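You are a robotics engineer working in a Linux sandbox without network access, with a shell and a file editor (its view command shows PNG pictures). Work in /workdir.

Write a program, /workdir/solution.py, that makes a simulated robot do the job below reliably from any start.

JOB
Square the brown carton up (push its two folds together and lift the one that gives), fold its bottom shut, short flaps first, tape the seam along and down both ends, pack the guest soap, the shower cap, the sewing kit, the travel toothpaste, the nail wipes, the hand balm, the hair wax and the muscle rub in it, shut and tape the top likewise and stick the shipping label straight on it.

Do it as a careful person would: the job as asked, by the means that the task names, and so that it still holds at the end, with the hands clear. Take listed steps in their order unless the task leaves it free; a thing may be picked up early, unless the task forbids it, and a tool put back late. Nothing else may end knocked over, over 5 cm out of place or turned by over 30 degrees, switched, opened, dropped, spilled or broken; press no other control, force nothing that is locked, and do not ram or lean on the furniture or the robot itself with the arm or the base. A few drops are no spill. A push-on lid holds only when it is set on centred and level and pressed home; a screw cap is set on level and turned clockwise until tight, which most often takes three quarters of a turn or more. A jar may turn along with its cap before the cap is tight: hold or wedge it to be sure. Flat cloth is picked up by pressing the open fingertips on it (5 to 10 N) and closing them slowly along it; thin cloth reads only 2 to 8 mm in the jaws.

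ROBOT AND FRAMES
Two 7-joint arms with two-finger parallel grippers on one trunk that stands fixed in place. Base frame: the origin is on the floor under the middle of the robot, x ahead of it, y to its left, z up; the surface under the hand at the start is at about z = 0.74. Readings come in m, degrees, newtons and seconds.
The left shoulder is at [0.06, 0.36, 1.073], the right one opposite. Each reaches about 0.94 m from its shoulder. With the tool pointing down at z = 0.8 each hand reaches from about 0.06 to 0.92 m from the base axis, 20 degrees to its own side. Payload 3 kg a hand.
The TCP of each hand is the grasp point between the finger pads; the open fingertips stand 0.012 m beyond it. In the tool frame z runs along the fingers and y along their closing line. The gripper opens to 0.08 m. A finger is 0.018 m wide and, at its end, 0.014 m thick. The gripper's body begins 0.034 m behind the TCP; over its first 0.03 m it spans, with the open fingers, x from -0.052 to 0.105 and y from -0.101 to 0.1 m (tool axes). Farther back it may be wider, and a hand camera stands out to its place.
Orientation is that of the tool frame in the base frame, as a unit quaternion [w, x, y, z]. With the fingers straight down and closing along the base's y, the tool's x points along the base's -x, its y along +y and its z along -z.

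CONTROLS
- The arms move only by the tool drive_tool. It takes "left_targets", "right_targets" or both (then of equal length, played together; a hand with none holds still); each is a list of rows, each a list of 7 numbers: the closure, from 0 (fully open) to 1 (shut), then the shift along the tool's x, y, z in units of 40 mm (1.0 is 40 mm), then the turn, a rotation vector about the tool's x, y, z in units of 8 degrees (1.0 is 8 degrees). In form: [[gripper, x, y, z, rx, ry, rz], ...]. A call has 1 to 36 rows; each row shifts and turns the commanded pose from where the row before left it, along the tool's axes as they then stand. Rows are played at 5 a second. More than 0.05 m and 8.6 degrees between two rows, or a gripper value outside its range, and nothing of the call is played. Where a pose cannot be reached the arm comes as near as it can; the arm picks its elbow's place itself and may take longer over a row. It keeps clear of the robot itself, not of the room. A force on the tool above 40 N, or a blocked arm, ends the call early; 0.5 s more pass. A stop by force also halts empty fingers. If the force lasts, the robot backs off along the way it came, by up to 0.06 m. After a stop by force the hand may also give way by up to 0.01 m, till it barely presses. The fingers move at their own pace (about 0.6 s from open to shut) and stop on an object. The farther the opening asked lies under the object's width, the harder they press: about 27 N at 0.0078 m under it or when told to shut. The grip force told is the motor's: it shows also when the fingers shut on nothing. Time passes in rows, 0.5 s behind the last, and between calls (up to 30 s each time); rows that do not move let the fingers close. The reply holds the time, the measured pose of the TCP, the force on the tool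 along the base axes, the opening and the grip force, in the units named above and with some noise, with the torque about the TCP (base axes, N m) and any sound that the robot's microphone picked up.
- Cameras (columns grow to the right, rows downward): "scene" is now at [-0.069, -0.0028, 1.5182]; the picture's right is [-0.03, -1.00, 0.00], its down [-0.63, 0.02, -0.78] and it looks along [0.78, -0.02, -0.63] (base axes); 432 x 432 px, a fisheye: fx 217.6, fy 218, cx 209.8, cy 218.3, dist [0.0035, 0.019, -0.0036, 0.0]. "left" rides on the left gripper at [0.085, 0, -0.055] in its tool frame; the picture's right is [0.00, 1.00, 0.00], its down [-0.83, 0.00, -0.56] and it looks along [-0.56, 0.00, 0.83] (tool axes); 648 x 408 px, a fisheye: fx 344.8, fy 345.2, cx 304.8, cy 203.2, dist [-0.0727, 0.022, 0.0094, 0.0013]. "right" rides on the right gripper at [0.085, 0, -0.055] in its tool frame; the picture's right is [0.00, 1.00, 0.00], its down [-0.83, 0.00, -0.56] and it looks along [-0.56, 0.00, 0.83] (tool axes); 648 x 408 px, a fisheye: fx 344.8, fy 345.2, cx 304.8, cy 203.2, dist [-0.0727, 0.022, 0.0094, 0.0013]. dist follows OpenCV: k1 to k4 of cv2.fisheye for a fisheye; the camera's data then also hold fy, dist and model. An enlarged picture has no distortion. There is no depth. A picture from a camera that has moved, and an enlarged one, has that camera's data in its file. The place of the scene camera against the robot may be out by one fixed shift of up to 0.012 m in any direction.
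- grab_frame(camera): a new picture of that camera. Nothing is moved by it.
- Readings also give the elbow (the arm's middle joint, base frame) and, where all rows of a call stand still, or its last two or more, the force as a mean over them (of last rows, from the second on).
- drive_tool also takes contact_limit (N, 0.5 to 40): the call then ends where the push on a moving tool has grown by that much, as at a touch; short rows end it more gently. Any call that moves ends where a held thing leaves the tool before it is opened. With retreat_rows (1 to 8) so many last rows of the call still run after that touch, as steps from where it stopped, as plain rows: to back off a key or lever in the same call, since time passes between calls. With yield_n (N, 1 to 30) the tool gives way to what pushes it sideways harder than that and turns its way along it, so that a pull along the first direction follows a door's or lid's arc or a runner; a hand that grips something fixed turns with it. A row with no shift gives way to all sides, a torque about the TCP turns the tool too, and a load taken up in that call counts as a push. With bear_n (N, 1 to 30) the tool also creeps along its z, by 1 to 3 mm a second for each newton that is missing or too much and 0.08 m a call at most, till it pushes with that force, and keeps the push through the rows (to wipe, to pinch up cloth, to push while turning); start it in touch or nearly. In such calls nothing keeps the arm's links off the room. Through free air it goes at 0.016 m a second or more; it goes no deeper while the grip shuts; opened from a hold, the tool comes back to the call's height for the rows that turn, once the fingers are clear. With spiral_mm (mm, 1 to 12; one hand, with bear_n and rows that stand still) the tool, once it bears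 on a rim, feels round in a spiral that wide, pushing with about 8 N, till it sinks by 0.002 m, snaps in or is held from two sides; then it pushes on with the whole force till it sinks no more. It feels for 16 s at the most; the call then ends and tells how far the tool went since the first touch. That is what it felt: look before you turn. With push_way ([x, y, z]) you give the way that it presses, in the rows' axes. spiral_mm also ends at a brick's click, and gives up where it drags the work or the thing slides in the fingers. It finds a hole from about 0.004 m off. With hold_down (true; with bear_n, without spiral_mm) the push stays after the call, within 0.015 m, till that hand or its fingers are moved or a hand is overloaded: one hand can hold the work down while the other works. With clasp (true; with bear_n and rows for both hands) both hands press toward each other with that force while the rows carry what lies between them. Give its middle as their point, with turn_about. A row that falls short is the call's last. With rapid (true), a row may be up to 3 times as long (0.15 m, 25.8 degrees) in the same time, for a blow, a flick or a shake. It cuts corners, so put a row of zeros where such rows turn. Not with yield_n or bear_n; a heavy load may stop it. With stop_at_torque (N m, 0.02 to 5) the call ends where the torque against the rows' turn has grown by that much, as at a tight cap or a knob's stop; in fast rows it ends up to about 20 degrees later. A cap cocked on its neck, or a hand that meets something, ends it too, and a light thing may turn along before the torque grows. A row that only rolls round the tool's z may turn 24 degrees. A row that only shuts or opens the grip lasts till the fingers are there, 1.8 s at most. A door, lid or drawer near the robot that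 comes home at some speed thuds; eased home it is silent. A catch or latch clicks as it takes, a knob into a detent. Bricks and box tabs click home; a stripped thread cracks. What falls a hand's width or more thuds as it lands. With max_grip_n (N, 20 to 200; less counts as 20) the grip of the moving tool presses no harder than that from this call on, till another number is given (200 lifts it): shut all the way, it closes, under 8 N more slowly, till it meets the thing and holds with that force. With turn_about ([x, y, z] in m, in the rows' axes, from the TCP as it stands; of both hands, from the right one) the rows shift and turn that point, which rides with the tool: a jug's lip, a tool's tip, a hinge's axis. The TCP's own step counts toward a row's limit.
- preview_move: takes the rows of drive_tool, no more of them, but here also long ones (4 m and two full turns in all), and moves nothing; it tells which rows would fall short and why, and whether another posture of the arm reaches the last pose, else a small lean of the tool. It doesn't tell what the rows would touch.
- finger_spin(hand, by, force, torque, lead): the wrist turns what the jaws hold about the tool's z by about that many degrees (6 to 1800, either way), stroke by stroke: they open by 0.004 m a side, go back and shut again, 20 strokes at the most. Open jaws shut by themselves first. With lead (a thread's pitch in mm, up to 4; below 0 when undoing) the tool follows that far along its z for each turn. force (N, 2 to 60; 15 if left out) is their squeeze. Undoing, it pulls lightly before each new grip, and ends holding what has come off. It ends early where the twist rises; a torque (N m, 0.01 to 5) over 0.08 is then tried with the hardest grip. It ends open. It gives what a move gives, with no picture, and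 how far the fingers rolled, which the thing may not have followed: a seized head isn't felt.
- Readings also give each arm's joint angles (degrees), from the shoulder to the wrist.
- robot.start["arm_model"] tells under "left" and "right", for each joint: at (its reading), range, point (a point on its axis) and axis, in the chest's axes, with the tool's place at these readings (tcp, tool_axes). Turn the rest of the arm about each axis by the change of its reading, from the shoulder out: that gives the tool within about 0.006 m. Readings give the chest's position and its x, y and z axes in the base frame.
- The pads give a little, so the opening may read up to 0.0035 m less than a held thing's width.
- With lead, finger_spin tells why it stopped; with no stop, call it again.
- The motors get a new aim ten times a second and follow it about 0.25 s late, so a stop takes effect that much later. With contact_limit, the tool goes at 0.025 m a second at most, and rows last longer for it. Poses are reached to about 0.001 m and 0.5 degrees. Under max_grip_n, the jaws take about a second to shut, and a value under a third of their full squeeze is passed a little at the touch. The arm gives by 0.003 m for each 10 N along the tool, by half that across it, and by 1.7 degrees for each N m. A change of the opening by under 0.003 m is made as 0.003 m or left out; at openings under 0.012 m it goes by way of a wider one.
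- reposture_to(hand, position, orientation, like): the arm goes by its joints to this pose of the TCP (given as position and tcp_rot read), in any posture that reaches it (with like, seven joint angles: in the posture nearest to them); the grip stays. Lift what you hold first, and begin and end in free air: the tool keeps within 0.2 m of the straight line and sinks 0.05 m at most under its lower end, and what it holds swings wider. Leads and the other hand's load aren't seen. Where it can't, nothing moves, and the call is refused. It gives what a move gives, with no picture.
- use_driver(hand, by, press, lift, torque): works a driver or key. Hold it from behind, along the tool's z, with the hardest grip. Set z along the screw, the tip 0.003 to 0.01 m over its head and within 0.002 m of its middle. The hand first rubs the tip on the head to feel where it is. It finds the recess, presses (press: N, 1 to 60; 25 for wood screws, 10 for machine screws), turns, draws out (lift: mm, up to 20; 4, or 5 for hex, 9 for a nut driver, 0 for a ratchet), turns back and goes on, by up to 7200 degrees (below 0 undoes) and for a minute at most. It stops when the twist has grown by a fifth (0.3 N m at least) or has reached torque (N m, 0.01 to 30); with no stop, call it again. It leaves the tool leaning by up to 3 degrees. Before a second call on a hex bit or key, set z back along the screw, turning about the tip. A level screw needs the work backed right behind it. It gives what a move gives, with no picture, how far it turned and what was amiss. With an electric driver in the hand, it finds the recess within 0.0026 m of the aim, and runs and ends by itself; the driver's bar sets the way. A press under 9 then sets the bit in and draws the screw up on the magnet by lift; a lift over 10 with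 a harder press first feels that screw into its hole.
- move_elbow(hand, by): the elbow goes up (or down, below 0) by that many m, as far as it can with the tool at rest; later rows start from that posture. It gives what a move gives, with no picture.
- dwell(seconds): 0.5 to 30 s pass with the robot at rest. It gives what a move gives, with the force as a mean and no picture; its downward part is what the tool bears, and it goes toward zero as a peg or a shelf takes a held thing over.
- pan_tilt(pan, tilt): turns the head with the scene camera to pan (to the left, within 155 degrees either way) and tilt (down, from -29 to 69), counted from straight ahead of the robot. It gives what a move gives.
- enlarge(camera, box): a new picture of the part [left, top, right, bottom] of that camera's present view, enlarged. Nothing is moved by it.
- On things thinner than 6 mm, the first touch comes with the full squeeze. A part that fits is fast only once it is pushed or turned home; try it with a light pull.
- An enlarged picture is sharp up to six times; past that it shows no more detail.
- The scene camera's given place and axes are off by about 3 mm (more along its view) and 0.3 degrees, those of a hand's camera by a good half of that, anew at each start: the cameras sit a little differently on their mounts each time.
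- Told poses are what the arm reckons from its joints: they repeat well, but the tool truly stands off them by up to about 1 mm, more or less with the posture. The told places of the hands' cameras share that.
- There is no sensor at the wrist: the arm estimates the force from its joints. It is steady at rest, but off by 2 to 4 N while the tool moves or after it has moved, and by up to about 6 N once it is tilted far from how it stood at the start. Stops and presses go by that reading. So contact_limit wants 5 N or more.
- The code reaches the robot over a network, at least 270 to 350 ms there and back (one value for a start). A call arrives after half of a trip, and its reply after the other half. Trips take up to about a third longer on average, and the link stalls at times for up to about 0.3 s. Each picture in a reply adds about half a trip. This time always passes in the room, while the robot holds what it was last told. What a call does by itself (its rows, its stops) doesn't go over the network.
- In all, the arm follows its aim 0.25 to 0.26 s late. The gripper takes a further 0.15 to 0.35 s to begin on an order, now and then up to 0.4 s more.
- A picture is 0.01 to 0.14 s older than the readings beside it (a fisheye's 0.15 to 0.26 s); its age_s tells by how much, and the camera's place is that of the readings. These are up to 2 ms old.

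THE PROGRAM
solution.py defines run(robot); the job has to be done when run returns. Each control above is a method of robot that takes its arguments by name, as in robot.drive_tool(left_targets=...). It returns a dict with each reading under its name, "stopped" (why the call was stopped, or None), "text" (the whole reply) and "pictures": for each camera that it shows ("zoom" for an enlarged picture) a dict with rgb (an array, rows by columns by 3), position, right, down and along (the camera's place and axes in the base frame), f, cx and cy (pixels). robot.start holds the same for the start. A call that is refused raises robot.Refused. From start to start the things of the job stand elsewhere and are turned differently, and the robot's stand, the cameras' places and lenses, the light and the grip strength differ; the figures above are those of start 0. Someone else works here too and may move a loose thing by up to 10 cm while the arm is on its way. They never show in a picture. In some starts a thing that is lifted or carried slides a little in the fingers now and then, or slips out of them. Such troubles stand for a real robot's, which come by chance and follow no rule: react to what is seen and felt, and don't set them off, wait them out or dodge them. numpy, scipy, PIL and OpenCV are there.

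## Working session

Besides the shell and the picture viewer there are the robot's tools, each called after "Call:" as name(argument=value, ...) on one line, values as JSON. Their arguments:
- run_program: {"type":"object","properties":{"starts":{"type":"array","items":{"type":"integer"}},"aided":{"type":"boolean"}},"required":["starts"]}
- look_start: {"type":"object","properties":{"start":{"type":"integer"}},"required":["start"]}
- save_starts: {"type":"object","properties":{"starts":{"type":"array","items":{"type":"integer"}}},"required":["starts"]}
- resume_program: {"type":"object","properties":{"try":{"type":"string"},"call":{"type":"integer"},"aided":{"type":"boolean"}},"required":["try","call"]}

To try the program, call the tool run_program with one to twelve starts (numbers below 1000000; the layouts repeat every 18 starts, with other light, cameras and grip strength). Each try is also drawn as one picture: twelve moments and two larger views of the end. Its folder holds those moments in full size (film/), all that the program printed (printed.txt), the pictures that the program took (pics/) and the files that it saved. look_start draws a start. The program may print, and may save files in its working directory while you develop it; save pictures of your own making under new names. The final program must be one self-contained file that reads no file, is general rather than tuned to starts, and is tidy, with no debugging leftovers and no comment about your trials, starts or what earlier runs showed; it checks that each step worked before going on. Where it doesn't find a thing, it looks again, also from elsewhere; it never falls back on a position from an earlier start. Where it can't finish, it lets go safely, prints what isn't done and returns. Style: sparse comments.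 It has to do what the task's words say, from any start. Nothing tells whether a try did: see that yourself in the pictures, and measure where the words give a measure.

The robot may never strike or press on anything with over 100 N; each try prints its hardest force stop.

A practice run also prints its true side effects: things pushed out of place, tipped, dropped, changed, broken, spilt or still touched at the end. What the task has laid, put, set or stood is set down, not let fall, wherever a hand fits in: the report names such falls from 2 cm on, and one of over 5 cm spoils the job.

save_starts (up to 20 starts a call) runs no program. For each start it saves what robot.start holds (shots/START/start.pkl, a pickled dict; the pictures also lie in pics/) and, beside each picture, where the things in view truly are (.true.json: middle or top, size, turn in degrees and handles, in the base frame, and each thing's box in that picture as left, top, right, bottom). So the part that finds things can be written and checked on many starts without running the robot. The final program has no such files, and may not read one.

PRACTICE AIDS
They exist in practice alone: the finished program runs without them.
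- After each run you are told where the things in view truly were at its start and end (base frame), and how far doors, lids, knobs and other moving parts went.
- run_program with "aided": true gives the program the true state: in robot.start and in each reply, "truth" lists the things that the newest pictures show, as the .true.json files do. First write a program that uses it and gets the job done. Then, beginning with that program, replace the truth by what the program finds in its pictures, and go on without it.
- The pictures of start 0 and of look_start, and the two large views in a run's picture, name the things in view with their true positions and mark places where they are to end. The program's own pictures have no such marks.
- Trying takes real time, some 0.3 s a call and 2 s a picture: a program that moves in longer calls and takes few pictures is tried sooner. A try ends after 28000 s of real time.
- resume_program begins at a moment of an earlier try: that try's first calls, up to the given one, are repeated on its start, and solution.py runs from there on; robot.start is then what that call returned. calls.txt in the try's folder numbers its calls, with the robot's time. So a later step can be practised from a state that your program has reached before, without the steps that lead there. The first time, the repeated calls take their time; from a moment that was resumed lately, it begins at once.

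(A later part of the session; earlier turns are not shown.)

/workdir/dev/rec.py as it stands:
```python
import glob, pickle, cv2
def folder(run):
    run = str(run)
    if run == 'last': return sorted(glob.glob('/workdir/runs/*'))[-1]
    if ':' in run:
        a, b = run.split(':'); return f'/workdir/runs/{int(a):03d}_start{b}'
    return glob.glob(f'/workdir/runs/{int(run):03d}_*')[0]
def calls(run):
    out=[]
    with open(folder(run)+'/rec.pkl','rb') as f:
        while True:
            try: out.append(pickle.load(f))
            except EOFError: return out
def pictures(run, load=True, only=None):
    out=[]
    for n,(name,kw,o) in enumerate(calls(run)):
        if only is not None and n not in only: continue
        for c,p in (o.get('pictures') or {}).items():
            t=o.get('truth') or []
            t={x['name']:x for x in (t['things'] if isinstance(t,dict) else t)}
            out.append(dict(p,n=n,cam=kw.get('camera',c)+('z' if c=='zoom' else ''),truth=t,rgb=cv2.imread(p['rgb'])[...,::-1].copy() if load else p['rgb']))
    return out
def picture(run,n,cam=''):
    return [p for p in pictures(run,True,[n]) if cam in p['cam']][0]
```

```bash
cd /workdir; cat src/b_shapes.py src/c_see.py src/d_find.py
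```

```text
# ---------------------------------------------------------------- shapes, each a list of convex parts

GUN_RED = [block((-.153, -.023), (-.027, -.008), (.016, .044)), drum(.034, .009, .037, [.053])]
GUN = GUN_RED + [drum(.034, .009, .054, (0, .058)), block((-.03, .154), (-.063, -.01), (0, .055))]
LABEL = [block((-LABEL_LONG / 2, LABEL_LONG / 2), (-LABEL_WIDE / 2, LABEL_WIDE / 2), [LABEL_HEIGHT])]
FEEDER = LABEL + [block((-.03, .08), (-.058, .058), (0, LABEL_HEIGHT))]


def tube_shape(angle):
    """The carton on its side, from flat (0) to square (90), about the middle of the wall that it lies on."""
    low = [(y, z) for y in (LONG / 2 + .001, -LONG / 2 - .001) for z in (.001, .009)]
    high = [(y - WIDE * cos(angle), z + WIDE * sin(angle)) for y, z in low]
    return [np.array([[x, y, z] for x in (-TALL, TALL) for y, z in low + high])]


def carton_shape(height, flaps):
    """The upright carton about its middle; the flaps (near, far, left, right) count inward from upright."""
    parts = [block((-END, END), (-FLANK, FLANK), (-height, LONG_CREASE))]
    for heading, angle in zip((180, 0, 90, -90), flaps):
        out, half, crease = (LONG / 2, WIDE / 2, SHORT_CREASE) if heading % 180 == 0 else (WIDE / 2, LONG / 2, LONG_CREASE)
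        hinge = turn('z', heading) @ shift(out + CARD / 2, 0, crease) @ turn('y', -angle)
        parts.append(apply(hinge, block((-CARD / 2, CARD / 2), (-half, half), (0, FLAP))))
    return parts


def hand_points(opening):
    across = np.linspace(-.101, .101, 15)
    fingers = [[x, side * (opening / 2 + y), z] for side in (-1, 1) for x in (-.009, 0, .009)
               for y, z in ((0, TIP), (.007, TIP), (.014, TIP), (.014, -.004), (.02, -.018), (.025, -.03))]
    return np.vstack([fingers, block((-.02, 0, .02), across, [-.034]), block((-.03, .03), across, (-.06, -.1)),
                      block([-.052], (-.016, 0, .016), (-.04, -.06, -.082)),
                      block((.073, .09, .107), (-.014, 0, .014), (-.045, -.08)), drum(0, 0, .046, (-.11, -.15, -.2))])


@dataclass(eq=False)
class Good:
    name: str
    size: tuple
    round: bool
    pose: np.ndarray

    def shape(self, pose=None):
        a, b, height = self.size
        part = drum(0, 0, a / 2, (0, height)) if self.round else block((-a / 2, a / 2), (-b / 2, b / 2), (0, height))
        return [apply(self.pose if pose is None else pose, part)]


# ---------------------------------------------------------------- pictures

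def fill(image, corners, value=1):
    cv2.fillConvexPoly(image, cv2.convexHull(np.int32(corners * 8)), value, shift=3)


def disc(width):
    return cv2.getStructuringElement(cv2.MORPH_ELLIPSE, (width, width))


class View:
    """A hand camera's picture, freed of its distortion, its colours measured against the bare table's."""
    FOCAL, WIDTH, HEIGHT = 320., 900, 520

    def __init__(self, picture, pose, opening):
        self.position = np.array(picture['position'])
        self.axes = np.array([picture['right'], picture['down'], picture['along']])
        x, y = np.meshgrid((np.arange(self.WIDTH) - self.WIDTH / 2) / self.FOCAL,
                           (np.arange(self.HEIGHT) - self.HEIGHT / 2) / self.FOCAL)
        radius = np.hypot(x, y) + 1e-9
        angle = np.arctan(radius)
        scale = angle * np.polyval([*picture['dist'][::-1], 1], angle ** 2) / radius
        u = np.float32(picture['cx'] + picture['f'] * x * scale)
        v = np.float32(picture['cy'] + picture['fy'] * y * scale)
        rows, columns = picture['rgb'].shape[:2]
        own = [np.array([[x, side * (opening / 2 + y), z] for x in (-.01, .01) for y, z in
                         ((-.002, .013), (.015, .013), (-.002, -.01), (.029, -.034), (.006, -.034))])
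               for side in (-1, 1)] + [block((0, .022), (-.1, .1), [-.034])]
        self.seen = (u > 0) & (v > 0) & (u < columns - 1) & (v < rows - 1) & ~self.mask(placed(pose, own))
        self.weight = np.float32(self.seen * np.cos(angle) ** 3)
        self.measure_colours(cv2.remap(picture['rgb'], u, v, cv2.INTER_LINEAR))

    def measure_colours(self, rgb):
        g = np.log(cv2.GaussianBlur(np.float32(rgb), (0, 0), .7) + 12)
        tones = np.dstack([g[..., 0] - g[..., 2], 1.5 * g[..., 1] - .75 * (g[..., 0] + g[..., 2]), g.mean(2)])
        blue = self.seen & (tones[..., 0] < -.08) & (abs(tones[..., 1]) < .18) & (tones[..., 2] > 3.9)
        table = np.median(tones[blue], 0) if blue.any() else np.float32([-.2, 0, 4.8])

        def smooth(layer):
            small = cv2.resize(layer, None, fx=1 / 6, fy=1 / 6, interpolation=cv2.INTER_AREA)
            return cv2.resize(cv2.GaussianBlur(small, (0, 0), 4), (self.WIDTH, self.HEIGHT))

        def near(off, tolerance):
            return self.seen & (np.hypot(off[..., 0], off[..., 1]) < tolerance) & (abs(off[..., 2] + .2) < .6)

        def against(bare):
            bare = cv2.erode(np.float32(bare), disc(5))
            return tones - (smooth(tones * bare[..., None]) + .002 * table) / (smooth(bare)[..., None] + .002)

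        edges = np.linalg.norm(cv2.morphologyEx(cv2.GaussianBlur(tones, (0, 0), 1.2), cv2.MORPH_GRADIENT, disc(3)), axis=2)
        even = near(tones - table, .3) & (edges < .015 + 2 * np.median(edges[self.seen]))
        _, patches = cv2.connectedComponents(cv2.erode(np.uint8(even), disc(3)))
        areas = np.bincount(patches[blue & (patches > 0)], minlength=patches.max() + 1)
        warm, green, self.light = against(near(against(areas[patches] > .15 * areas.max()), .08)).transpose(2, 0, 1)
        odd = np.hypot(warm, green) + np.interp(self.light, (-2, -.8, -.7, 0, 1), (1, -.1, -.1, 0, .3))
        self.thing = cv2.morphologyEx(np.float32(np.clip(odd / .06 - 2, -1, 1)), cv2.MORPH_CLOSE, disc(3))
        self.hue = np.degrees(np.arctan2(green, warm - .22))
        self.strength = np.hypot(green, warm - .22)

    def coloured(self, hue, strength, light=(-3, 1), tolerance=16):
        lit = (self.light > light[0]) & (self.light < light[1])
        return (abs(wrap(self.hue - hue)) < tolerance) & (self.strength > strength) & lit

    def white(self):
        pale = np.uint8((self.thing > 0) & (self.strength < .3) & (self.light > -.05))
        return cv2.morphologyEx(pale, cv2.MORPH_CLOSE, disc(15)) > 0

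    def project(self, points):
        d = (points - self.position) @ self.axes.T
        return d[..., :2] / np.maximum(d[..., 2:], .01) * self.FOCAL + (self.WIDTH / 2, self.HEIGHT / 2)

    def mask(self, parts, margin=0):
        out = np.zeros((self.HEIGHT, self.WIDTH), np.uint8)
        for part in parts:
            fill(out, self.project(part))
        return cv2.dilate(out, disc(2 * margin + 1)) > 0

    def sample(self, layer, points):
        uv = np.float32(self.project(points))
        return cv2.remap(np.float32(layer * self.seen), uv[..., 0], uv[..., 1], cv2.INTER_LINEAR)


class Evidence:
    """For each pixel of some views, from -1 to 1, whether it shows the thing that is looked for."""

    def __init__(self, views, layer):
        self.views = views
        self.layers = [np.float32(layer(view) * view.weight) for view in views]

    def covered(self, parts):
        total = 0.
        for view, layer in zip(self.views, self.layers):
            outlines = [view.project(part) for part in parts]
            corners = np.vstack(outlines)
            low, high = (np.int32(np.clip(c, 0, (view.WIDTH, view.HEIGHT))) for c in (corners.min(0), corners.max(0) + 2))
            if (high > low).all():
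                mask = np.zeros((high - low)[::-1], np.uint8)
                for outline in outlines:
                    fill(mask, outline - low)
                total += cv2.mean(layer[low[1]:high[1], low[0]:high[0]], mask)[0] * cv2.countNonZero(mask)
        return total

    def agreement(self, parts):
        masks = [view.mask(parts) for view in self.views]
        area = sum(view.weight[mask].sum() for view, mask in zip(self.views, masks))
        return sum(layer[mask].sum() for layer, mask in zip(self.layers, masks)) / (area + 20)

    def explains(self, parts):
        share = self.covered(parts) / (sum(layer[layer > 0].sum() for layer in self.layers) + 20)
        self.debug = self.agreement(parts), share
        return self.agreement(parts) > .45 and share > .5

    def fit(self, shape, starts, steps, halvings=5):
        """The numbers, from the best of the starts on, for which the shape covers the most evidence."""
        best = np.array(max(starts, key=lambda p: self.covered(shape(*p))), float)
        score = self.covered(shape(*best))
        for level in range(halvings + 1):
            for _ in range(15):
                before = best
                for step in np.diag(steps) / 2 ** level:
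                    for trial in (best + step, best - step):
                        if (value := self.covered(shape(*trial))) > score:
                            best, score = trial, value
                            break
                if best is before:
                    break
                while (value := self.covered(shape(*(trial := 2 * best - before)))) > score:
                    before, best, score = best, trial, value
        return best

    def locate(self, parts, x, y, yaws, step=.008):
        """Where a rigid thing stands on the table, and how well the pictures bear that out."""
        pose = flat(*self.fit(lambda *p: placed(flat(*p), parts), [(x, y, yaw) for yaw in yaws], (step, step, 6)))
        return pose, self.agreement(placed(pose, parts))


class Plan:
    """A grid over the table, seen from above."""
    CELL, CORNER, SIZE = .0025, np.array([.35, -.9]), (320, 640)
    POINTS = np.dstack([*(np.indices(SIZE) * CELL + CORNER[:, None, None]), np.full(SIZE, TABLE)])

    @classmethod
    def of(cls, views, layer, height=0.):
        return np.array([view.sample(layer(view), cls.POINTS + (0, 0, height)) for view in views])

    @classmethod
    def peak(cls, grid, width):
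        smooth = cv2.GaussianBlur(np.float32(grid), (0, 0), width / cls.CELL / 3)
        return (*cls.POINTS[np.unravel_index(smooth.argmax(), cls.SIZE)][:2], smooth.max())

    @classmethod
    def around(cls, x, y, radius):
        return np.linalg.norm(cls.POINTS[..., :2] - (x, y), axis=2) < radius

    @classmethod
    def heights(cls, parts):
        grid = np.zeros(cls.SIZE, np.float32)
        for part in sorted(parts, key=lambda p: p[:, 2].max()):
            fill(grid, (part[:, 1::-1] - cls.CORNER[::-1]) / cls.CELL, float(part[:, 2].max() - TABLE))
        return grid

    @classmethod
    def at(cls, grid, points):
        index = np.clip(np.rint((points[..., :2] - cls.CORNER) / cls.CELL), 0, np.array(cls.SIZE) - 1).astype(int)
        return grid[index[..., 0], index[..., 1]]

    @classmethod
    def depth(cls, region):
        return cv2.distanceTransform(np.uint8(region), cv2.DIST_L2, 5) * cls.CELL

    @classmethod
    def grown(cls, grid, by):
        return cv2.dilate(np.float32(grid), disc(2 * round(by / cls.CELL) + 1))


# ---------------------------------------------------------------- finding things

def find_table(views):
    bare = cv2.erode(np.uint8((Plan.of(views, lambda v: v.thing) < -.5).any(0)), disc(5))
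    _, labels, stats, _ = cv2.connectedComponentsWithStats(bare)
    if len(stats) < 2:
        raise Trouble('the table is not in view')
    large = np.flatnonzero(stats[1:, cv2.CC_STAT_AREA] > .15 * stats[1:, cv2.CC_STAT_AREA].max()) + 1
    table = np.zeros(Plan.SIZE, np.uint8)
    fill(table, cv2.boxPoints(cv2.minAreaRect(cv2.findNonZero(np.uint8(np.isin(labels, large))))))
    return cv2.dilate(table, disc(5)) > 0


def over(view, region):
    """The pixels whose rays meet the table's plane within a region of the plan."""
    x, y = np.meshgrid(np.arange(view.WIDTH) - view.WIDTH / 2, np.arange(view.HEIGHT) - view.HEIGHT / 2)
    rays = np.dstack([x, y, np.full(x.shape, view.FOCAL)]) @ view.axes
    reach = (TABLE - view.position[2]) / np.minimum(rays[..., 2:], -1e-3)
    return Plan.at(region, view.position + rays * reach) > 0


def card_evidence(views, table, others):
    def layer(view):
        card = view.coloured(CARD_HUE, .3)
        return np.where(card, over(view, table) & ~view.mask(others), np.minimum(view.thing, -.2))
    return Evidence(views, layer)


def find_gun(views, table, expected=None):
    def red(view):
        return view.coloured(GUN_HUE, .6)
    x, y, _ = Plan.peak(Plan.of(views, red, .053).sum(0) * table, .07)
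    starts = [(*apply(flat(x, y, yaw), (-.034, -.009, 0))[:2], yaw) for yaw in range(-180, 180, 10)]
    if expected is not None:
        starts.append((*expected[:2, 3], yaw_of(expected)))
    evidence = Evidence(views, lambda v: 2. * red(v) - 1)
    pose = flat(*evidence.fit(lambda *p: placed(flat(*p), GUN_RED), starts, (.004, .004, 3)))
    return pose if evidence.agreement(placed(pose, GUN_RED)) > .5 else None


def narrow(region, width):
    """The parts of a region of the plan that are nowhere as wide as that."""
    wide = cv2.morphologyEx(np.uint8(region), cv2.MORPH_OPEN, disc(round(width / Plan.CELL)))
    return region & (Plan.grown(wide, .005) == 0)


def find_label(views, table, expected=None):
    white = cv2.morphologyEx(Plan.of(views, View.white, LABEL_HEIGHT).max(0), cv2.MORPH_CLOSE, disc(9)) > .5
    dark = Plan.of(views, lambda v: (v.light < -.45) & (v.strength < .3), LABEL_HEIGHT).max(0)
    inner = Plan.depth(narrow(white, .095) & table) > .025
    x, y, _ = Plan.peak(inner * cv2.GaussianBlur(dark, (0, 0), 15), .06)
    if expected is not None:
        x, y = expected[:2, 3]
    pose, fit = Evidence(views, lambda v: 2. * v.white() - 1).locate(LABEL, x, y, range(-75, 90, 15))
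    return flat(*pose[:2, 3], wrap(yaw_of(pose), 180)) if fit > .35 else None


def find_stuck_label(views, place):
    """How far the label is turned from the place where it should stick, if it is there."""
    def shape(x, y, yaw):
        return placed(place @ flat(x, y, yaw, -LABEL_HEIGHT), LABEL)
    evidence = Evidence(views, lambda v: 2. * v.white() - 1)
    best = evidence.fit(shape, [(0, 0, 0)], (.008, .008, 6))
    return best[2] if evidence.agreement(shape(*best)) > .2 else None


def find_tube(views, table, others):
    """The pose of the carton that lies on its side, and the angle between its walls."""
    evidence = card_evidence(views, table, others)
    x, y, _ = Plan.peak(Plan.of(views, lambda v: v.coloured(CARD_HUE, .3)).sum(0) * table, .25)
    starts = [(x, y + WIDE / 2 * cos(angle), yaw, angle) for yaw in range(-30, 31, 10) for angle in (1, 30, 55, 80)]

    def shape(x, y, yaw, angle):
        return placed(flat(x, y, yaw), tube_shape(max(angle, 0)))
    *pose, angle = best = evidence.fit(shape, starts, (.02, .02, 6, 8), 6)
    return (flat(*pose), max(angle, 0)) if evidence.explains(shape(*best)) else None


def find_carton(views, table, others, height, expected, guesses):
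    """The pose of the middle of the upright carton, and the angles of its upper flaps, from some guesses at these."""
    evidence = card_evidence(views, table, others)
    x, y, _ = Plan.peak(Plan.of(views, lambda v: v.coloured(CARD_HUE, .3), height).prod(0) * table, .2)
    starts = [(*expected[:2, 3], yaw_of(expected))] + [(x, y, yaw_of(expected) + yaw) for yaw in range(-90, 90, 15)]

    def shape(x, y, yaw, *flaps):
        return placed(flat(x, y, yaw, TABLE + height), carton_shape(height, np.clip(flaps, -100, 90)))

    def refined(flaps):
        pose = evidence.fit(lambda *p: shape(*p, *flaps), starts, (.008, .008, 4), 3)
        return evidence.fit(shape, [(*pose, *flaps)], (.004, .004, 2, 16, 16, 16, 16), 4)
    best = max(map(refined, guesses), key=lambda p: evidence.covered(shape(*p)))
    if not evidence.explains(shape(*best)):
        return None
    return flat(*best[:3], TABLE + height), np.clip(best[3:], -100, 90)


def find_clutter(views, table, known):
    """Heights for whatever else hides the table: the wider, the taller it is taken to be."""
    bare = (Plan.of(views, lambda v: v.thing) < -.5).any(0) | (Plan.grown(Plan.heights(known), .015) > 0)
    return 3 * np.maximum(Plan.depth(~bare) - .008, 0) * table


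def good_evidence(views, table, others):
    return Evidence(views, lambda v: np.where(over(v, table) & ~v.mask(others), v.thing, np.minimum(v.thing, 0)))


def find_goods(views, table, others, names, unmarked=None):
    """Each good by its colour among the small things on the table, then its place by its outline.

    `unmarked` gives, for a good that may have toppled, the region where any small thing left over counts as that good."""
    free = {view: ~view.mask(others, 4) for view in views}
    solid = Plan.of(views, lambda v: v.thing * free[v], .018)
    inner = (Plan.depth(table) > .012) & (Plan.POINTS[..., 0] < 1.08)
    small = narrow((solid.min(0) > -.3) & (solid.max(0) > .3) & inner, .08)
    small = cv2.morphologyEx(np.uint8(small), cv2.MORPH_OPEN, disc(7))
    looks = Plan.of(views, free.get, .018).sum(0) + .5
    tinted = {name: Plan.of(views, lambda v: v.coloured(*colour, 8) & free[v], size[2] - .006).sum(0) / looks
              for name, (size, *colour) in GOODS.items() if name in names}
    order = sorted(tinted, key=lambda name: -Plan.peak(tinted[name] * small, .05)[2])
    evidence, goods = good_evidence(views, table, others), {}
    for name, signs in [(name, tinted[name]) for name in order] + list((unmarked or {}).items()):
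        size = GOODS[name][0]
        good = Good(name, size, size[0] == size[1], np.eye(4))
        for _ in range(3):
            x, y, amount = Plan.peak(signs * small, .05)
            if name in goods or amount < .006:
                break
            x, y, _ = Plan.peak(small * Plan.around(x, y, .04), .05)
            small *= ~Plan.around(x, y, size[0] / 2 + .006)
            _, good.fit = evidence.locate(good.shape(), x, y, range(0, 180, 15), .004)
            if good.fit > .45:
                goods[name], good.pose = good, flat(x, y, 0)
    goods = [goods[name] for name in GOODS if name in goods]
    rough = {good: [apply(good.pose, drum(0, 0, .012, (0, .02)))] for good in goods}
    for _ in range(2):
        for good in goods:
            evidence = good_evidence(views, table, others + [p for g in goods if g is not good for p in rough[g]])
            good.pose, _ = evidence.locate(good.shape(np.eye(4)), *good.pose[:2, 3], range(0, 180, 15))
            rough[good] = good.shape()
    return goods
```

```bash
cd /workdir; cat src/f_plan.py; cat dev/build.sh dev/trace.py dev/notes.sh dev/log.sh; ls runs | tail -20; df -h /workdir | tail -1
```

```text
# ---------------------------------------------------------------- choosing grips and places

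@dataclass
class Grip:
    hand: str
    pose: np.ndarray  # of the tool, in the good's frame
    width: float
    opening: float
    cost: float


class Obstacles:
    def __init__(self, heights):
        self.heights = heights
        self.tight, self.roomy = Plan.grown(heights, .003), Plan.grown(heights, .01)

    def cost(self, hand, poses, opening, limit=.708):
        """For each pose of the tool: 0 where the hand has room, 1 where it has little, else infinite."""
        cost = np.full(len(poses), np.inf)
        fine = reachable(hand, poses, limit) & reachable(hand, raised(poses, .18), limit)
        points = hand_points(opening) @ poses[fine, :3, :3].transpose(0, 2, 1) + poses[fine, None, :3, 3]
        tight, roomy = ((points[..., 2] - TABLE - Plan.at(grid, points)).min(1) > .002 for grid in (self.tight, self.roomy))
        cost[fine] = np.where(roomy, 0, np.where(tight, 1, np.inf))
        return cost


def grips(good, obstacles, packing, limit=.708):
    """The ways to take a good where it stands, the best first. For packing it is taken across, and nearly from above."""
    length, width, height = good.size
    steepest = (15 if good.round else 25) if packing else 45
    ways = [(heading, width, 0) for heading in range(0, 360, 15 if good.round else 180)]
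    if not good.round and not packing and length < .072:
        ways += [(90, length, 1), (270, length, 1)]
    level = min(max(height + .002, .026) if packing else height - .002, .032)
    found = []
    for hand in SIDE:
        for heading, across, penalty in ways:
            most = .004 if good.round else (length + width - across) / 2 - .012
            offsets = [BERTHS[good.name][2]] if packing else np.linspace(-most, most, 5)
            tries = [(lean, offset) for lean in range(-steepest, steepest + 1, 5) for offset in offsets]
            poses = np.array([turn('z', heading) @ tool((-offset, 0, level), 0, lean) for lean, offset in tries])
            for slack in (.024, .012):
                opening = min(across + slack, .08)
                costs = obstacles.cost(hand, good.pose @ poses, opening, limit) + abs(twist(hand, good.pose @ poses)) / 300
                costs += [abs(lean) / 30 + abs(offset) * 40 - 60 * (opening - across) + penalty for lean, offset in tries]
                best = costs.argmin()
                if costs[best] < np.inf:
                    far_side = SIDE[hand] * good.pose[1, 3] < -.02
                    found.append(Grip(hand, poses[best], across, opening, costs[best] + far_side))
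    return sorted(found, key=lambda grip: grip.cost)


def free_place(good, grip, now, later, allowed):
    """The best place within `allowed` to which this grip can bring the good now, and from which it can be packed later."""
    length, width, height = good.size
    cells = Plan.POINTS[::5, ::5][allowed[::5, ::5]]
    places = np.repeat([turn('z', yaw) for yaw in range(0, 360, 30)], len(cells), 0)
    places[:, :3, 3] = np.tile(cells, (12, 1))
    foot = drum(0, 0, width / 2, [0]) if good.round else block(np.linspace(-.5, .5, 7) * length, (-width / 2, width / 2), [0])
    foot = foot @ places[:, :3, :3].transpose(0, 2, 1) + places[:, None, :3, 3]
    gap = Plan.at(Plan.depth(now.heights < .002), foot).min(1)
    fine = Plan.at(allowed, foot).all(1) & (gap > .012)
    places, gap = places[fine], gap[fine]
    cost = now.cost(grip.hand, places @ grip.pose, grip.opening) + np.interp(gap, (.012, .036, .1), (2, 0, .6))
    cost += np.min([later.cost(grip.hand, places @ tool((0, 0, height - .002), heading), width + .024)
                    for heading in range(0, 360, 90 if good.round else 180)], 0)
    cost += abs(twist(grip.hand, places @ grip.pose) - twist(grip.hand, good.pose @ grip.pose)) / 400
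    cost += np.linalg.norm(places[:, :2, 3] - good.pose[:2, 3], axis=1)
    return (cost.min(), places[cost.argmin()]) if len(cost) else (np.inf, None)


def pull(good, obstacles):
    """A hand, its shut fingertips' pose on the good's top, and the poses through which they draw it within reach."""
    hand = 'left' if good.pose[1, 3] > 0 else 'right'
    out = from_shoulder(hand, good.pose[:3, 3])
    outward = np.degrees(np.arctan2(out[1], out[0]))
    middle = good.pose[:3, 3] + (0, 0, good.size[2])
    presses = np.array([fingertip(middle - short * np.array([*way(outward), 0]), outward + 180 + aside, -lean, 1)
                        for short in (0, .004, .008) for lean in (30, 35, 40, 45) for aside in (0, -15, 15)])
    fine = obstacles.cost(hand, presses, 0, .712) < np.inf
    if not fine.any():
        return None
    press = inverse(good.pose) @ presses[fine.argmax()]
    for distance in (.04, .06, .08, .1):
        for aside in (0, -30, 30, -60, 60):
            for spin in [0] if good.round else (0, -20, 20, -40, 40):
                end = shift(*-distance * way(outward + aside), 0) @ good.pose @ turn('z', spin)
                path = np.array([blend(good.pose, end, share) for share in np.linspace(0, 1, 6)])
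                clear = not any(Plan.at(obstacles.heights, good.shape(pose)[0]).any() for pose in path[1:])
                if clear and (obstacles.cost(hand, path @ press, 0, .712) < np.inf).all():
                    if grips(Good(good.name, good.size, good.round, end), obstacles, False, .698):
                        return hand, press, path
#!/bin/bash
# build.sh [final | stop_after_method|- [run call]]
cd /workdir
if [ "$1" = final ]; then cat src/*.py > solution.py; else
cat src/*.py dev/dbg.py dev/trace.py > solution.py
if [ -n "$1" ] && [ "$1" != - ]; then sed -i "s/^STOP_AFTER = None/STOP_AFTER = '$1'/" solution.py; fi
if [ -n "$2" ]; then sed -i "s/^REPLAY = None/REPLAY = ('$2', $3)/" solution.py; fi; fi
python3 -m py_compile solution.py
import traceback
_Job, _run, _explains = Job, run, Evidence.explains
STOP_AFTER = None
def _e(P, t, dy=0, per=360):
    if P is None or t is None: return 'none'
    c = t.get('centre') or t['top']
    return f"({(P[0,3]-c[0])*1e3:.1f} {(P[1,3]-c[1])*1e3:.1f} {wrap(yaw_of(P)-t['yaw']-dy,per):.1f})"
class Stop(BaseException): pass
def _wrap(name, after=None):
    f = getattr(_Job, name)
    def g(s, *a, **k):
        r = s.arms.robot
        if after is None: r.say('==', name, *[x.name for x in a if hasattr(x, 'name')], f't={r.t}')
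        try: out = f(s, *a, **k)
        except Trouble as e:
            if not getattr(e, 'told', 0): r.say('TROUBLE in', name, e); e.told = 1
            raise
        if after: after(s, r, *a)
        if name == STOP_AFTER: raise Stop
        return out
    g.__name__ = name; g.__doc__ = f.__doc__; setattr(_Job, name, g)
def _goods(s, r, *a): r.say('goods', ' '.join(g.name[-4:] + _e(g.pose, r.truth.get(g.name), 0, .01 if g.round else 180) + f'{g.fit:.1f}' for g in s.goods))
def _survey(s, r): r.say('survey gun', _e(s.gun, r.truth.get('red tape gun')), 'label', _e(s.label, r.truth.get('shipping label'), 90), 'flat', _e(s.tube, r.truth.get('brown carton'), 90), round(s.angle), 'spot', s.spot[:2, 3])
def _tube(s, r): r.say('tube', s.tube[:2, 3], round(yaw_of(s.tube), 1), _e(s.tube, r.fresh.get('brown carton'), 90), round(s.angle), 'true', [v['now'] for k, v in r.fresh.items() if k.endswith(('left wall', 'right wall'))])
def _carton(s, r, *a):
    t = r.truth.get('brown carton'); e = ''
    if t:
        b = r.truth.get('brown carton back wall'); c = (np.array(t['centre']) + b['centre']) / 2 if b else t['centre']
        e = _e(s.carton, dict(centre=list(c), yaw=t['yaw']), 0, 180) + f" z={c[2]:.3f}"
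    end = 'top' if s.height == TOP else 'bottom'
    r.say('carton', s.carton[:2, 3], round(yaw_of(s.carton), 1), e, s.flaps.round(), 'true', {k.split()[2][0]: round(v['now']) for k, v in r.fresh.items() if k.endswith(end + ' flap')})
def _approach(s, r, g, h, p, o): r.say('at', g.name, h, 'lean', round(np.degrees(np.arccos(min(1, -p[2, 2])))), _e(g.pose, r.truth.get(g.name), 0, .01 if g.round else 180))
def _gun(s, r): r.say('gun', _e(s.gun, r.fresh.get('red tape gun')))
for _n, _a in dict(see_goods=_goods, survey=_survey, look_at_tube=_tube, look_at_carton=_carton, approach=_approach, take_gun=_gun).items(): _wrap(_n, _a)
for _n in 'let_go look_again make_room slide_flat bend_open stand_up fold_short_bottom straighten fold_long_bottom shut_bottom turn_over splay pack put_in push_carton recentre fold_short_top shut_top tape stick_label'.split(): _wrap(_n)
def run(robot):
    r = Spy(robot)
    def explains(s, parts):
        ok = _explains(s, parts)
        if min(s.debug) < .7: r.say('explains', np.round(s.debug, 2), ok)
        return ok
    Evidence.explains = explains
    try: _run(r)
    except Stop: pass
    except Exception: r.say('CRASH', traceback.format_exc()[-700:])
    r.say('END t=', r.t)
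#!/bin/bash
# notes.sh run-prefix [grep pattern] : the traced remarks of runs
for d in /workdir/runs/$1*; do echo "--- $(basename $d)"; awk '/^#/{n=$1} /^>>/{sub(/^>> /,""); print n,$0} /^    !!/{if ($0 !~ /!! heard: (rip|snap|, )*$/) print n,substr($0,5,230)} /^(Traceback|  File|    [a-z]{3}|[A-Z])/{print}' $d/log.txt | grep -E "${2:-.}" | sed "s/'//g"; done
#!/bin/bash
# log.sh run[:start] [fields, default pF] [from] [to]
python3 - "$1" "${2:-pF}" "${3:-0}" "${4:-99999}" <<'P'
import sys,re
sys.path.insert(0,'/workdir/dev')
from rec import folder
keep=sys.argv[2]; n=0; out=[]
for l in open(folder(sys.argv[1])+'/log.txt'):
    l=l.rstrip()
    if l.startswith('#'):
        n=int(l[1:].split()[0])
    if not int(sys.argv[3])<=n<=int(sys.argv[4]): continue
    if l.startswith('#'):
        hands=[h[0] for h in ('left','right') if h+'_targets' in l] or ['l','r']
        if 'b' in keep: hands=['l','r']
        if keep!='-' and 'enlarge' not in l and 'grab' not in l: out.append(re.sub(r'drive_tool |_targets|eft|ight| t=\S+','',l))
    elif l.startswith('    !!'): out.append(f'  #{n}'+l[3:260])
    elif l.startswith('    '):
        if l[4] in hands and keep!='-':
            f=re.findall(r'(\w)=(\[[^\]]*\]|\S+)',l); out[-1]+=' |'+l[4]+' '+' '.join(k+v.replace(', ',' ') for k,v in f if k in keep)
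    else: out.append(f'  #{n} '+l.replace("'",''))
print('\n'.join(out))
P
062_start38
062_start52
063_start36
064_start36
065_start36
066_start36
067_start37
067_start38
067_start39
067_start40
068_start39
069_start37
070_start37
071_start37
072_start37
073_start37
074_start37
074_start38
074_start39
074_start41
/dev/vda        252G  3.4G   78G   5% /
```

```bash
cd /workdir; cat dev/dbg.py; dev/log.sh 074:37 pFMw 160 215 | cut -c1-190
```

```text
import pickle, time, os, sys, glob, shutil
np.set_printoptions(precision=4, suppress=True, linewidth=200)
REPLAY = None
class Spy:
    """development wrapper: logs every call, keeps the truth, replays an earlier try's replies"""
    def __init__(s, robot):
        s._r = robot; s.start = robot.start; s.Refused = robot.Refused; s.n = 0; s.truth = {}; s.fresh = {}; s.log = open('log.txt', 'w'); s.t0 = time.time(); s.t = 0
        s.old, s.upto = (glob.glob(f'/workdir/runs/{REPLAY[0]}*')[0], REPLAY[1]) if REPLAY else (None, 0)
        os.makedirs('p', exist_ok=True); s.rec = open('rec.pkl', 'wb'); s.past = []
        if s.old:
            with open(s.old + '/rec.pkl', 'rb') as f:
                s.past = [pickle.load(f) for _ in range(s.upto + 1)]
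            s.start = s._full(s.past[0][2])
        s._keep('start', {}, s.start, s.past[0][2] if s.old else None); s._take(s.start)
    def _full(s, o):
        o = dict(o)
        if o.get('pictures'):
            o['pictures'] = {c: dict(p, rgb=cv2.imread(glob.glob(p['rgb'])[0])[..., ::-1].copy()) for c, p in o['pictures'].items()}
        return o
    def _keep(s, name, kw, o, thin=None):
        if thin is None:
            thin = dict(o)
            if o.get('pictures'):
                thin['pictures'] = {}
                for c, p in o['pictures'].items():
                    cv2.imwrite(f'p/{s.n:03d}_{c}.png', p['rgb'][..., ::-1], [cv2.IMWRITE_PNG_COMPRESSION, 1])
                    thin['pictures'][c] = dict(p, rgb=s._home() + f'/p/{s.n:03d}_{c}.png')
        pickle.dump((name, kw, thin), s.rec); s.rec.flush()
    def _home(s):
        return os.getcwd()
    def _take(s, o):
        t = o.get('truth')
        if t:
            s.fresh = {x['name']: x for x in (t['things'] if isinstance(t, dict) else t)}
            s.truth.update(s.fresh)
    def __getattr__(s, name):
        f = getattr(s._r, name)
        def call(**kw):
            s.n += 1
            if s.n <= s.upto:
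                name0, kw0, thin = s.past[s.n]; o = s._full(thin)
                if name0 != name: raise RuntimeError(f'replay mismatch at {s.n}: {name0} vs {name}')
                if repr(kw0) != repr(kw): s.say('REPLAY DIFFERS at', s.n)
                s._keep(name0, kw0, o, thin)
            else:
                o = f(**kw); s._keep(name, kw, o)
            if o.get('pictures'): s._take(o)
            s.t = o.get('t', s.t)
            line = f"#{s.n} t={s.t} {name} " + ' '.join(f"{k}={len(v) if 'targets' in k else v}" for k, v in kw.items())
            if 'left_position' in o:
                for h in ('left', 'right'):
                    w_, x_, y_, z_ = o[h+'_tcp_rot']; Z = Rotation.from_quat([x_, y_, z_, w_]).as_matrix()[:, 2]
                    line += f"\n    {h[0]} p={o[h+'_position']} z={np.round(Z,2).tolist()} F={o[h+'_force']} M={o[h+'_ft_torque']} w={o[h+'_width']} g={o[h+'_gripper_force']} q={o[h+'_joint angles']}"
                known = ('stops so far', 't:', 'left_', 'right_', 'chest', 'head', 'left joints', 'right joints')
                extra = [l for l in o['text'].split('\n') if not l.startswith(known)]
                if extra or o['stopped']: line += f"\n    !! " + ' | '.join(extra)
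            s.log.write(line + '\n'); s.log.flush()
            return o
        return call
    def say(s, *a):
        s.log.write('>> ' + ' '.join(str(x) for x in a) + '\n'); s.log.flush()
    def parts(s):
        short = lambda k: k.replace('brown carton ', '').replace(' flap', '').replace('bottom', 'B').replace('top', 'T')
        s.say({short(k): v['now'] for k, v in s.fresh.items() if 'now' in v}, {k[-6:]: (v.get('centre'), v.get('yaw'), v.get('tilt')) for k, v in s.fresh.items() if k in ('brown carton',)})
#160 l=7 |l p[0.5485 0.0029 1.0127] F[-0.5 0.8 0.1] M[-0.18 -0.03 -0.1] w0.0694
#161 l=5 |l p[0.5489 0.0023 0.964] F[-1.3 -0.1 5.4] M[-0.08 0.01 -0.09] w0.0695
#162 l=3 |l p[0.5489 0.0019 0.9466] F[0.8 0.6 9.1] M[-0.1 -0.02 0.01] w0.057
#163 l=4 |l p[0.5489 0.0019 0.9331] F[-0.7 -0.6 17.8] M[0.02 0.27 0.16] w0.0488
  #163 >> == tape t=348.6
#164 r=14 |r p[0.7123 -0.4863 0.9273] F[-1.3 -1.1 0.1] M[-0.12 -0.23 -0.01] w0.0548
#166 r=4 |r p[0.7527 -0.4848 0.8171] F[-2.3 -2.9 0.1] M[-0.15 -0.18 0.11] w0.0548
#167 r=2 contact_limit=12 |r p[0.7527 -0.4851 0.7671] F[-0.4 -0.9 -1.1] M[-0.17 0.0 0.02] w0.0548
#168 r=3 |r p[0.7524 -0.4843 0.7668] F[-0.6 -1.6 0.1] M[-0.05 -0.08 0.1] w0.0548
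#169 r=4 |r p[0.7529 -0.4846 0.7674] F[-0.1 -3.7 0.0] M[0.07 -0.04 0.06] w0.0277
#170 r=10 |r p[0.6565 -0.4822 1.0124] F[1.1 -1.1 -4.1] M[-0.26 0.39 0.12] w0.0273
  #170 >> gun none
#171 r=20 |r p[0.8133 0.0025 1.1532] F[0.3 0.6 0.5] M[-0.48 0.28 0.15] w0.0272
#172 r=7 |r p[0.8128 0.0007 1.0479] F[1.2 0.0 0.1] M[-0.35 0.33 0.23] w0.0272
#173 r=9 |r p[0.7863 0.001 1.0491] F[5.6 0.3 -2.1] M[-0.02 -0.76 -0.01] w0.0267
#174 r=2 |r p[0.7843 0.0002 1.0495] F[7.3 -0.8 -2.7] M[0.05 -1.05 0.05] w0.0268
#175 r=3 |r p[0.7837 0.0004 1.0609] F[4.9 -1.1 -2.1] M[-0.17 -0.97 -0.2] w0.0269
  #175 !! heard: rip
#176 r=20 |r p[0.7702 0.0013 1.1205] F[1.1 0.3 -1.1] M[-0.24 0.25 0.22] w0.0273
  #176 !! heard: rip, rip
#177 r=4 |r p[0.77 0.0012 1.1161] F[0.9 -1.6 7.8] M[-0.24 0.34 0.19] w0.0273
#178 r=5 |r p[0.7448 0.0009 1.1163] F[1.8 0.0 7.5] M[-0.29 0.29 0.21] w0.0273
  #178 !! heard: rip
#179 l=15 |l p[0.6414 0.0642 0.9455] F[-0.6 -0.4 1.5] M[0.43 0.01 -0.08] w0.05
#180 l=4 |l p[0.6414 0.064 0.9336] F[-3.1 -2.0 18.8] M[0.35 0.12 -0.04] w0.05
#181 r=28 |r p[0.5292 0.0013 1.1176] F[1.0 -1.2 5.6] M[-0.23 0.26 0.24] w0.0275
  #181 !! heard: rip, rip, rip, rip, rip
#182 r=36 |r p[0.3543 0.0073 1.0225] F[-3.1 0.2 0.4] M[-0.37 0.63 0.12] w0.0275
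#183 r=3 |r p[0.3458 0.0085 1.0058] F[-1.3 0.2 -1.8] M[-0.25 0.51 0.21] w0.0275
#184 r=2 |r p[0.3464 0.008 0.999] F[-1.6 -0.3 -2.0] M[-0.34 0.47 0.25] w0.0275
#185 r=4 |r p[0.3563 0.0077 0.9984] F[-10.7 0.3 -0.2] M[-0.47 1.01 -0.13] w0.0274
  #185 !! heard: rip
#186 r=6 |r p[0.3562 0.0078 0.9776] F[-6.8 0.1 -1.0] M[-0.24 1.06 0.18] w0.0274
#187 r=6 |r p[0.356 0.0078 0.9595] F[-4.1 0.3 -1.0] M[-0.3 0.87 0.48] w0.0274
#188 r=20 |r p[0.4102 0.0034 1.0336] F[-2.4 -1.3 -1.3] M[-0.4 0.42 -0.08] w0.0271
#189 r=4 |r p[0.4179 0.0038 1.0338] F[-2.2 -0.9 -1.7] M[-0.42 0.46 -0.06] w0.0269
  #189 !! heard: snap
#190 r=2 |r p[0.3883 0.0033 1.0382] F[0.3 -2.0 -1.7] M[-0.04 0.52 0.19] w0.0269
#191 r=20 |r p[0.6547 -0.4838 1.0134] F[-0.2 -0.8 -2.1] M[-0.2 0.25 -0.08] w0.0268
#192 r=7 |r p[0.7495 -0.4852 0.7984] F[-1.0 -1.4 -4.5] M[-0.24 0.29 0.17] w0.0267
#193 r=6 |r p[0.751 -0.4853 0.7691] F[0.0 -1.2 -3.5] M[-0.22 0.3 0.13] w0.0267
#194 r=4 |r p[0.7512 -0.4848 0.769] F[-0.4 -2.5 -0.9] M[0.01 -0.08 0.16] w0.0547
#195 r=9 |r p[0.7507 -0.4847 0.9189] F[1.4 -1.9 -0.7] M[0.0 0.04 -0.01] w0.0547
  #195 >> TROUBLE in tape the tape does not lie in one piece
  #195 >> == let_go t=434.5
#196 l=1 r=1 |l p[0.6411 0.0642 0.9366] F[0.1 -1.3 1.1] M[0.26 -0.07 0.03] w0.05 |r p[0.7517 -0.4846 0.9283] F[0.8 -2.2 -1.5] M[0.05 -0.12 0.08] w0.0547
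#197 l=3 r=3 |l p[0.6417 0.0645 0.9928] F[-0.2 0.5 0.6] M[-0.01 0.32 0.06] w0.05 |r p[0.7515 -0.4845 0.9998] F[0.9 -0.8 -1.2] M[-0.13 0.0 -0.05] w0.0547
  #197 >> == look_again t=437.0
#198 l=19 r=19 |l p[0.6595 0.3309 1.103] F[-0.6 -1.6 0.6] M[0.3 0.02 -0.05] w0.08 |r p[0.6599 -0.1799 1.1102] F[1.7 -2.5 0.0] M[0.35 0.21 -0.25] w0.0798
#201 l=8 r=8 |l p[0.6598 0.0791 1.1044] F[-1.2 -0.2 0.8] M[0.11 0.09 -0.1] w0.08 |r p[0.6605 -0.4806 1.1099] F[0.5 -0.1 -0.3] M[0.0 0.1 -0.14] w0.0798
  #203 >> goods soap(-3.0 -0.5 0.6)0.8  cap(-3.2 -0.5 0.2)1.0  kit(2.0 -0.3 3.8)0.8 aste(-2.2 1.0 -0.4)0.9 ipes(-1.8 0.5 1.5)1.0 balm(-2.5 0.3 -0.0)0.9  wax(-2.0 -1.0 0.0)0.9  rub(-2.0 -0.0 
#204 l=8 r=8 |l p[0.5145 0.2198 1.1168] F[-1.5 -0.2 0.1] M[0.2 -0.09 -0.02] w0.0 |r p[0.5149 -0.2206 1.1201] F[1.6 -3.5 -0.3] M[0.18 0.21 -0.19] w0.0
#205 reposture_to hand=l position=[0.51485, 0.21994, 1.11904] like=[11.5, -15, 0, 126.8, 0, 69.5, 2.9] orientation=[-0.0002999996865005378, -0.00029999968650058073, 0.999999865000273, 0.0002
  #207 >> carton [0.6422 0.0062] -0.6 (-0.3 1.7 -0.6) z=0.866 [90. 90. 88. 90.] true {f: 90, b: 90, r: 90}
  #207 >> == shut_bottom t=455.2
  #207 >> == recentre t=455.2
#208 l=7 |l p[0.5491 0.0066 1.0129] F[-0.4 0.7 0.9] M[-0.04 0.09 -0.08] w0.0702
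#209 l=5 |l p[0.5497 0.0066 0.9619] F[0.4 0.9 1.2] M[-0.11 0.23 0.18] w0.0702
#210 l=3 |l p[0.5503 0.0068 0.9425] F[-0.4 1.0 0.7] M[-0.1 0.08 -0.14] w0.0582
#211 l=4 |l p[0.5498 0.0052 0.9333] F[-1.9 0.8 17.0] M[-0.1 0.12 -0.24] w0.05
  #211 >> == tape t=463.9
#212 r=14 |r p[0.7137 -0.4823 0.9272] F[-0.1 -2.0 0.4] M[-0.03 0.01 0.09] w0.0546
#214 r=4 |r p[0.7536 -0.4799 0.8168] F[-1.5 -3.0 0.2] M[0.04 -0.14 0.15] w0.0546
#215 r=2 contact_limit=12 |r p[0.7534 -0.48 0.7673] F[-0.7 -3.4 1.4] M[0.09 -0.02 0.14] w0.0546
```

```bash
cd /workdir; dev/log.sh 074:37 pFMw 392 430 | cut -c1-190;  dev/log.sh 074:37 pFMw 474 497 | cut -c1-190
```

```text
#392 r=4 |r p[0.7009 -0.1144 0.939] F[0.1 -1.7 3.3] M[-0.16 0.17 0.05] w0.0502
  #392 >> == tape t=907.3
#393 r=14 |r p[0.7139 -0.4846 0.9272] F[-0.9 -0.9 -1.3] M[-0.18 -0.09 -0.03] w0.0552
#395 r=4 |r p[0.7514 -0.48 0.817] F[-1.5 -2.1 -1.6] M[-0.14 -0.11 0.05] w0.0552
#396 r=2 contact_limit=12 |r p[0.7517 -0.4798 0.7668] F[-0.3 -1.5 -1.0] M[-0.24 -0.18 0.06] w0.0552
#397 r=3 |r p[0.7518 -0.4799 0.7672] F[-2.0 -1.7 0.7] M[-0.2 -0.18 0.12] w0.0552
#398 r=4 |r p[0.7522 -0.4805 0.7676] F[1.2 -2.5 2.1] M[0.01 0.05 -0.03] w0.0276
#399 r=9 |r p[0.6558 -0.4766 0.9669] F[0.0 -1.5 -4.4] M[-0.21 0.28 0.01] w0.0272
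  #399 >> gun none
#400 r=21 |r p[0.8138 -0.0015 1.0823] F[-2.2 -0.7 -1.3] M[-0.29 0.23 -0.11] w0.0272
#401 r=6 |r p[0.8134 -0.0002 0.9836] F[-1.1 -0.6 -1.8] M[-0.03 0.26 -0.05] w0.0272
#402 r=9 |r p[0.7874 0.0001 0.9841] F[7.4 -0.4 -2.7] M[0.18 -0.74 0.12] w0.0267
  #402 !! heard: rip
#403 r=2 |r p[0.7845 0.0 0.9844] F[6.5 -1.3 -2.7] M[0.17 -0.92 -0.09] w0.0267
#404 r=2 |r p[0.7831 -0.0002 0.9851] F[6.4 -0.7 -2.3] M[0.08 -1.17 -0.15] w0.0268
#405 r=4 |r p[0.7825 -0.0005 0.9957] F[7.2 -0.4 -3.7] M[-0.04 -1.25 -0.19] w0.0269
  #405 !! heard: rip
#406 r=18 |r p[0.7694 0.0 1.0478] F[0.5 -0.2 -1.6] M[-0.09 0.3 0.2] w0.0273
  #406 !! heard: rip, rip
#407 r=4 |r p[0.7697 -0.0004 1.0408] F[0.3 -0.6 6.0] M[-0.21 0.37 0.19] w0.0273
#408 r=2 |r p[0.7697 -0.0005 1.0407] F[0.8 -0.5 9.2] M[-0.24 0.4 0.21] w0.0273
#409 r=5 |r p[0.7439 -0.0004 1.0407] F[2.9 0.5 7.9] M[-0.14 0.34 0.29] w0.0273
  #409 !! heard: rip
#410 l=15 |l p[0.6431 0.0644 0.872] F[-0.3 0.2 1.0] M[0.23 0.28 0.05] w0.0583
#411 l=3 |l p[0.6424 0.0655 0.8596] F[-3.2 -1.5 13.7] M[0.3 0.21 0.03] w0.0583
#412 r=28 |r p[0.5295 0.0034 1.0418] F[2.0 -2.1 7.9] M[-0.21 0.32 0.28] w0.0275
  #412 !! heard: rip, rip, rip, rip, rip
#413 r=36 |r p[0.357 0.0005 0.945] F[-0.2 -0.4 -3.1] M[-0.18 0.59 0.34] w0.0275
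#414 r=3 |r p[0.3489 0.0006 0.9293] F[-0.8 -0.1 1.3] M[-0.55 0.61 0.26] w0.0275
#415 r=2 |r p[0.3494 0.0003 0.9224] F[-1.3 0.3 -0.6] M[-0.39 0.46 0.15] w0.0275
#416 r=5 |r p[0.3589 0.0002 0.9214] F[-9.9 -0.9 -1.5] M[-0.46 0.95 -0.17] w0.0273
#417 r=4 |r p[0.3591 0.0002 0.909] F[-6.7 -0.3 0.1] M[-0.36 1.02 0.19] w0.0273
#418 r=3 |r p[0.3492 0.001 0.9095] F[0.5 1.3 -2.3] M[-0.18 0.48 0.2] w0.0274
#419 r=2 |r p[0.3488 0.0102 0.9229] F[-1.8 -0.4 -1.5] M[-0.29 0.37 -0.02] w0.0272
#420 r=5 |r p[0.3585 0.0096 0.9211] F[-8.4 0.2 -1.6] M[-0.26 0.9 0.08] w0.0272
#421 r=4 |r p[0.3587 0.0093 0.9092] F[-6.7 0.1 -1.1] M[-0.32 1.0 0.12] w0.0273
#422 r=3 |r p[0.3492 0.0103 0.9099] F[-2.0 1.0 -2.7] M[-0.02 0.54 0.09] w0.0273
#423 r=3 |r p[0.3486 -0.008 0.922] F[-1.4 0.1 -3.1] M[-0.15 0.65 0.05] w0.0273
#424 r=5 |r p[0.3591 -0.0078 0.9222] F[-5.6 -0.1 -1.1] M[-0.48 0.79 0.12] w0.0273
#425 r=2 |r p[0.3595 -0.0079 0.9214] F[-6.8 0.2 -0.8] M[-0.55 0.97 0.03] w0.0273
#426 r=4 |r p[0.3598 -0.0079 0.9084] F[-7.6 -0.3 0.1] M[-0.37 1.12 0.16] w0.0273
#427 r=3 |r p[0.3504 -0.0079 0.9096] F[-0.3 -0.6 -4.2] M[0.02 0.47 0.17] w0.0273
#428 r=2 |r p[0.3199 -0.0076 0.9145] F[-1.7 -0.9 -1.3] M[-0.22 0.48 0.07] w0.0273
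#429 r=18 |r p[0.3205 -0.0994 0.9862] F[-1.5 -1.1 -1.4] M[-0.34 0.66 0.16] w0.0269
  #429 !! right hand out of reach, approached as far as the arm can: row 5 (row 5: the arm would meet the robot's body; short by 0.023 m and 0.0 degrees) | heard: snap
  #429 >> TROUBLE in tape a pose is out of reach
  #429 >> == let_go t=993.8
#430 r=22 |r p[0.7513 -0.4793 0.7856] F[-0.4 -2.0 -6.0] M[-0.25 0.16 0.13] w0.0268
#474 r=5 |r p[0.7495 0.0064 1.0408] F[0.7 0.2 10.1] M[-0.15 0.16 0.06] w0.0274
  #474 !! heard: rip
#475 l=15 |l p[0.6421 0.0681 0.8735] F[0.2 -0.7 1.8] M[0.36 0.15 -0.2] w0.0579
#476 l=4 |l p[0.6427 0.0683 0.8595] F[-3.1 -2.8 13.7] M[0.47 0.11 -0.07] w0.0582
#477 r=28 |r p[0.5347 0.0029 1.0424] F[1.1 -2.2 5.4] M[0.33 0.06 0.16] w0.0273
  #477 !! heard: rip, rip, rip, rip, rip
#478 r=36 |r p[0.3599 -0.0057 0.9487] F[-2.9 0.4 -2.5] M[-0.12 0.39 -0.06] w0.0272
#479 r=3 |r p[0.3519 -0.0064 0.9337] F[-0.1 0.0 0.5] M[-0.51 0.63 0.32] w0.0272
#480 r=2 |r p[0.352 -0.0065 0.9268] F[-2.4 0.9 -0.6] M[-0.54 0.57 0.14] w0.0272
#481 r=5 |r p[0.3612 -0.0065 0.926] F[-10.8 0.8 -2.2] M[-0.4 0.87 -0.22] w0.0274
#482 r=2 |r p[0.3608 -0.0062 0.9255] F[-8.8 0.1 -2.7] M[-0.42 0.74 -0.2] w0.0274
#483 r=4 |r p[0.3612 -0.0064 0.9133] F[-5.9 1.2 -0.3] M[-0.54 0.9 0.25] w0.0274
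#484 r=3 |r p[0.351 -0.0062 0.9135] F[0.6 1.6 -1.3] M[-0.3 0.66 0.29] w0.0273
#485 r=2 |r p[0.3504 0.0029 0.926] F[-2.5 -0.4 -3.7] M[-0.05 0.43 -0.07] w0.0273
#486 r=5 |r p[0.3605 0.0032 0.9257] F[-9.7 -0.8 -0.8] M[-0.45 0.91 -0.09] w0.0272
  #486 !! heard: rip
#487 r=4 |r p[0.3605 0.003 0.9124] F[-9.2 -1.6 -1.4] M[-0.42 1.02 0.02] w0.0273
  #487 !! heard: rip
#488 r=6 |r p[0.3604 0.0026 0.8947] F[-8.4 -1.9 0.9] M[-0.47 1.07 0.15] w0.0273
  #488 !! heard: rip
#489 r=20 |r p[0.4157 0.0093 0.9675] F[-1.5 0.5 -1.9] M[-0.2 0.38 -0.08] w0.0272
#490 r=4 |r p[0.4232 0.0093 0.9674] F[-3.2 -0.5 -1.6] M[-0.26 0.3 0.01] w0.0272
#491 r=3 |r p[0.4251 0.0091 0.968] F[-3.8 -1.4 -0.6] M[-0.38 0.32 -0.08] w0.0272
#492 r=3 |r p[0.4261 0.0093 0.9682] F[-6.2 -0.9 -1.1] M[-0.32 0.59 -0.09] w0.0272
  #492 !! heard: snap
#493 r=2 |r p[0.3971 0.0089 0.9734] F[-1.1 -0.9 -1.7] M[-0.21 0.34 -0.01] w0.0272
#494 r=19 |r p[0.6551 -0.4735 0.9685] F[-0.5 0.5 -4.8] M[-0.53 0.22 -0.08] w0.0269
#495 r=6 |r p[0.7504 -0.4775 0.8531] F[-0.5 -0.5 -1.5] M[-0.28 -0.16 -0.11] w0.0
  #495 !! heard: thud | stopped in row 4 (right hand): the held thing left the tool; the commanded pose is now the measured one
  #495 >> TROUBLE in tape stopped in row 4 (right hand): the held thing left the tool; the commanded pose is now the measured one
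  #495 >> == let_go t=1146.5
#496 l=1 r=1 |l p[0.6444 0.0691 0.8695] F[0.6 -0.4 0.7] M[0.25 0.24 -0.02] w0.0579 |r p[0.7501 -0.4776 0.8632] F[-0.4 -0.6 -1.8] M[-0.23 -0.19 -0.06] w0.0
#497 l=5 r=5 |l p[0.6442 0.0696 0.9999] F[0.7 -1.7 1.5] M[0.58 0.2 -0.18] w0.0579 |r p[0.7498 -0.4771 0.9997] F[0.1 -0.5 0.1] M[-0.13 -0.13 -0.07] w0.0
  #497 >> == look_again t=1149.5
```

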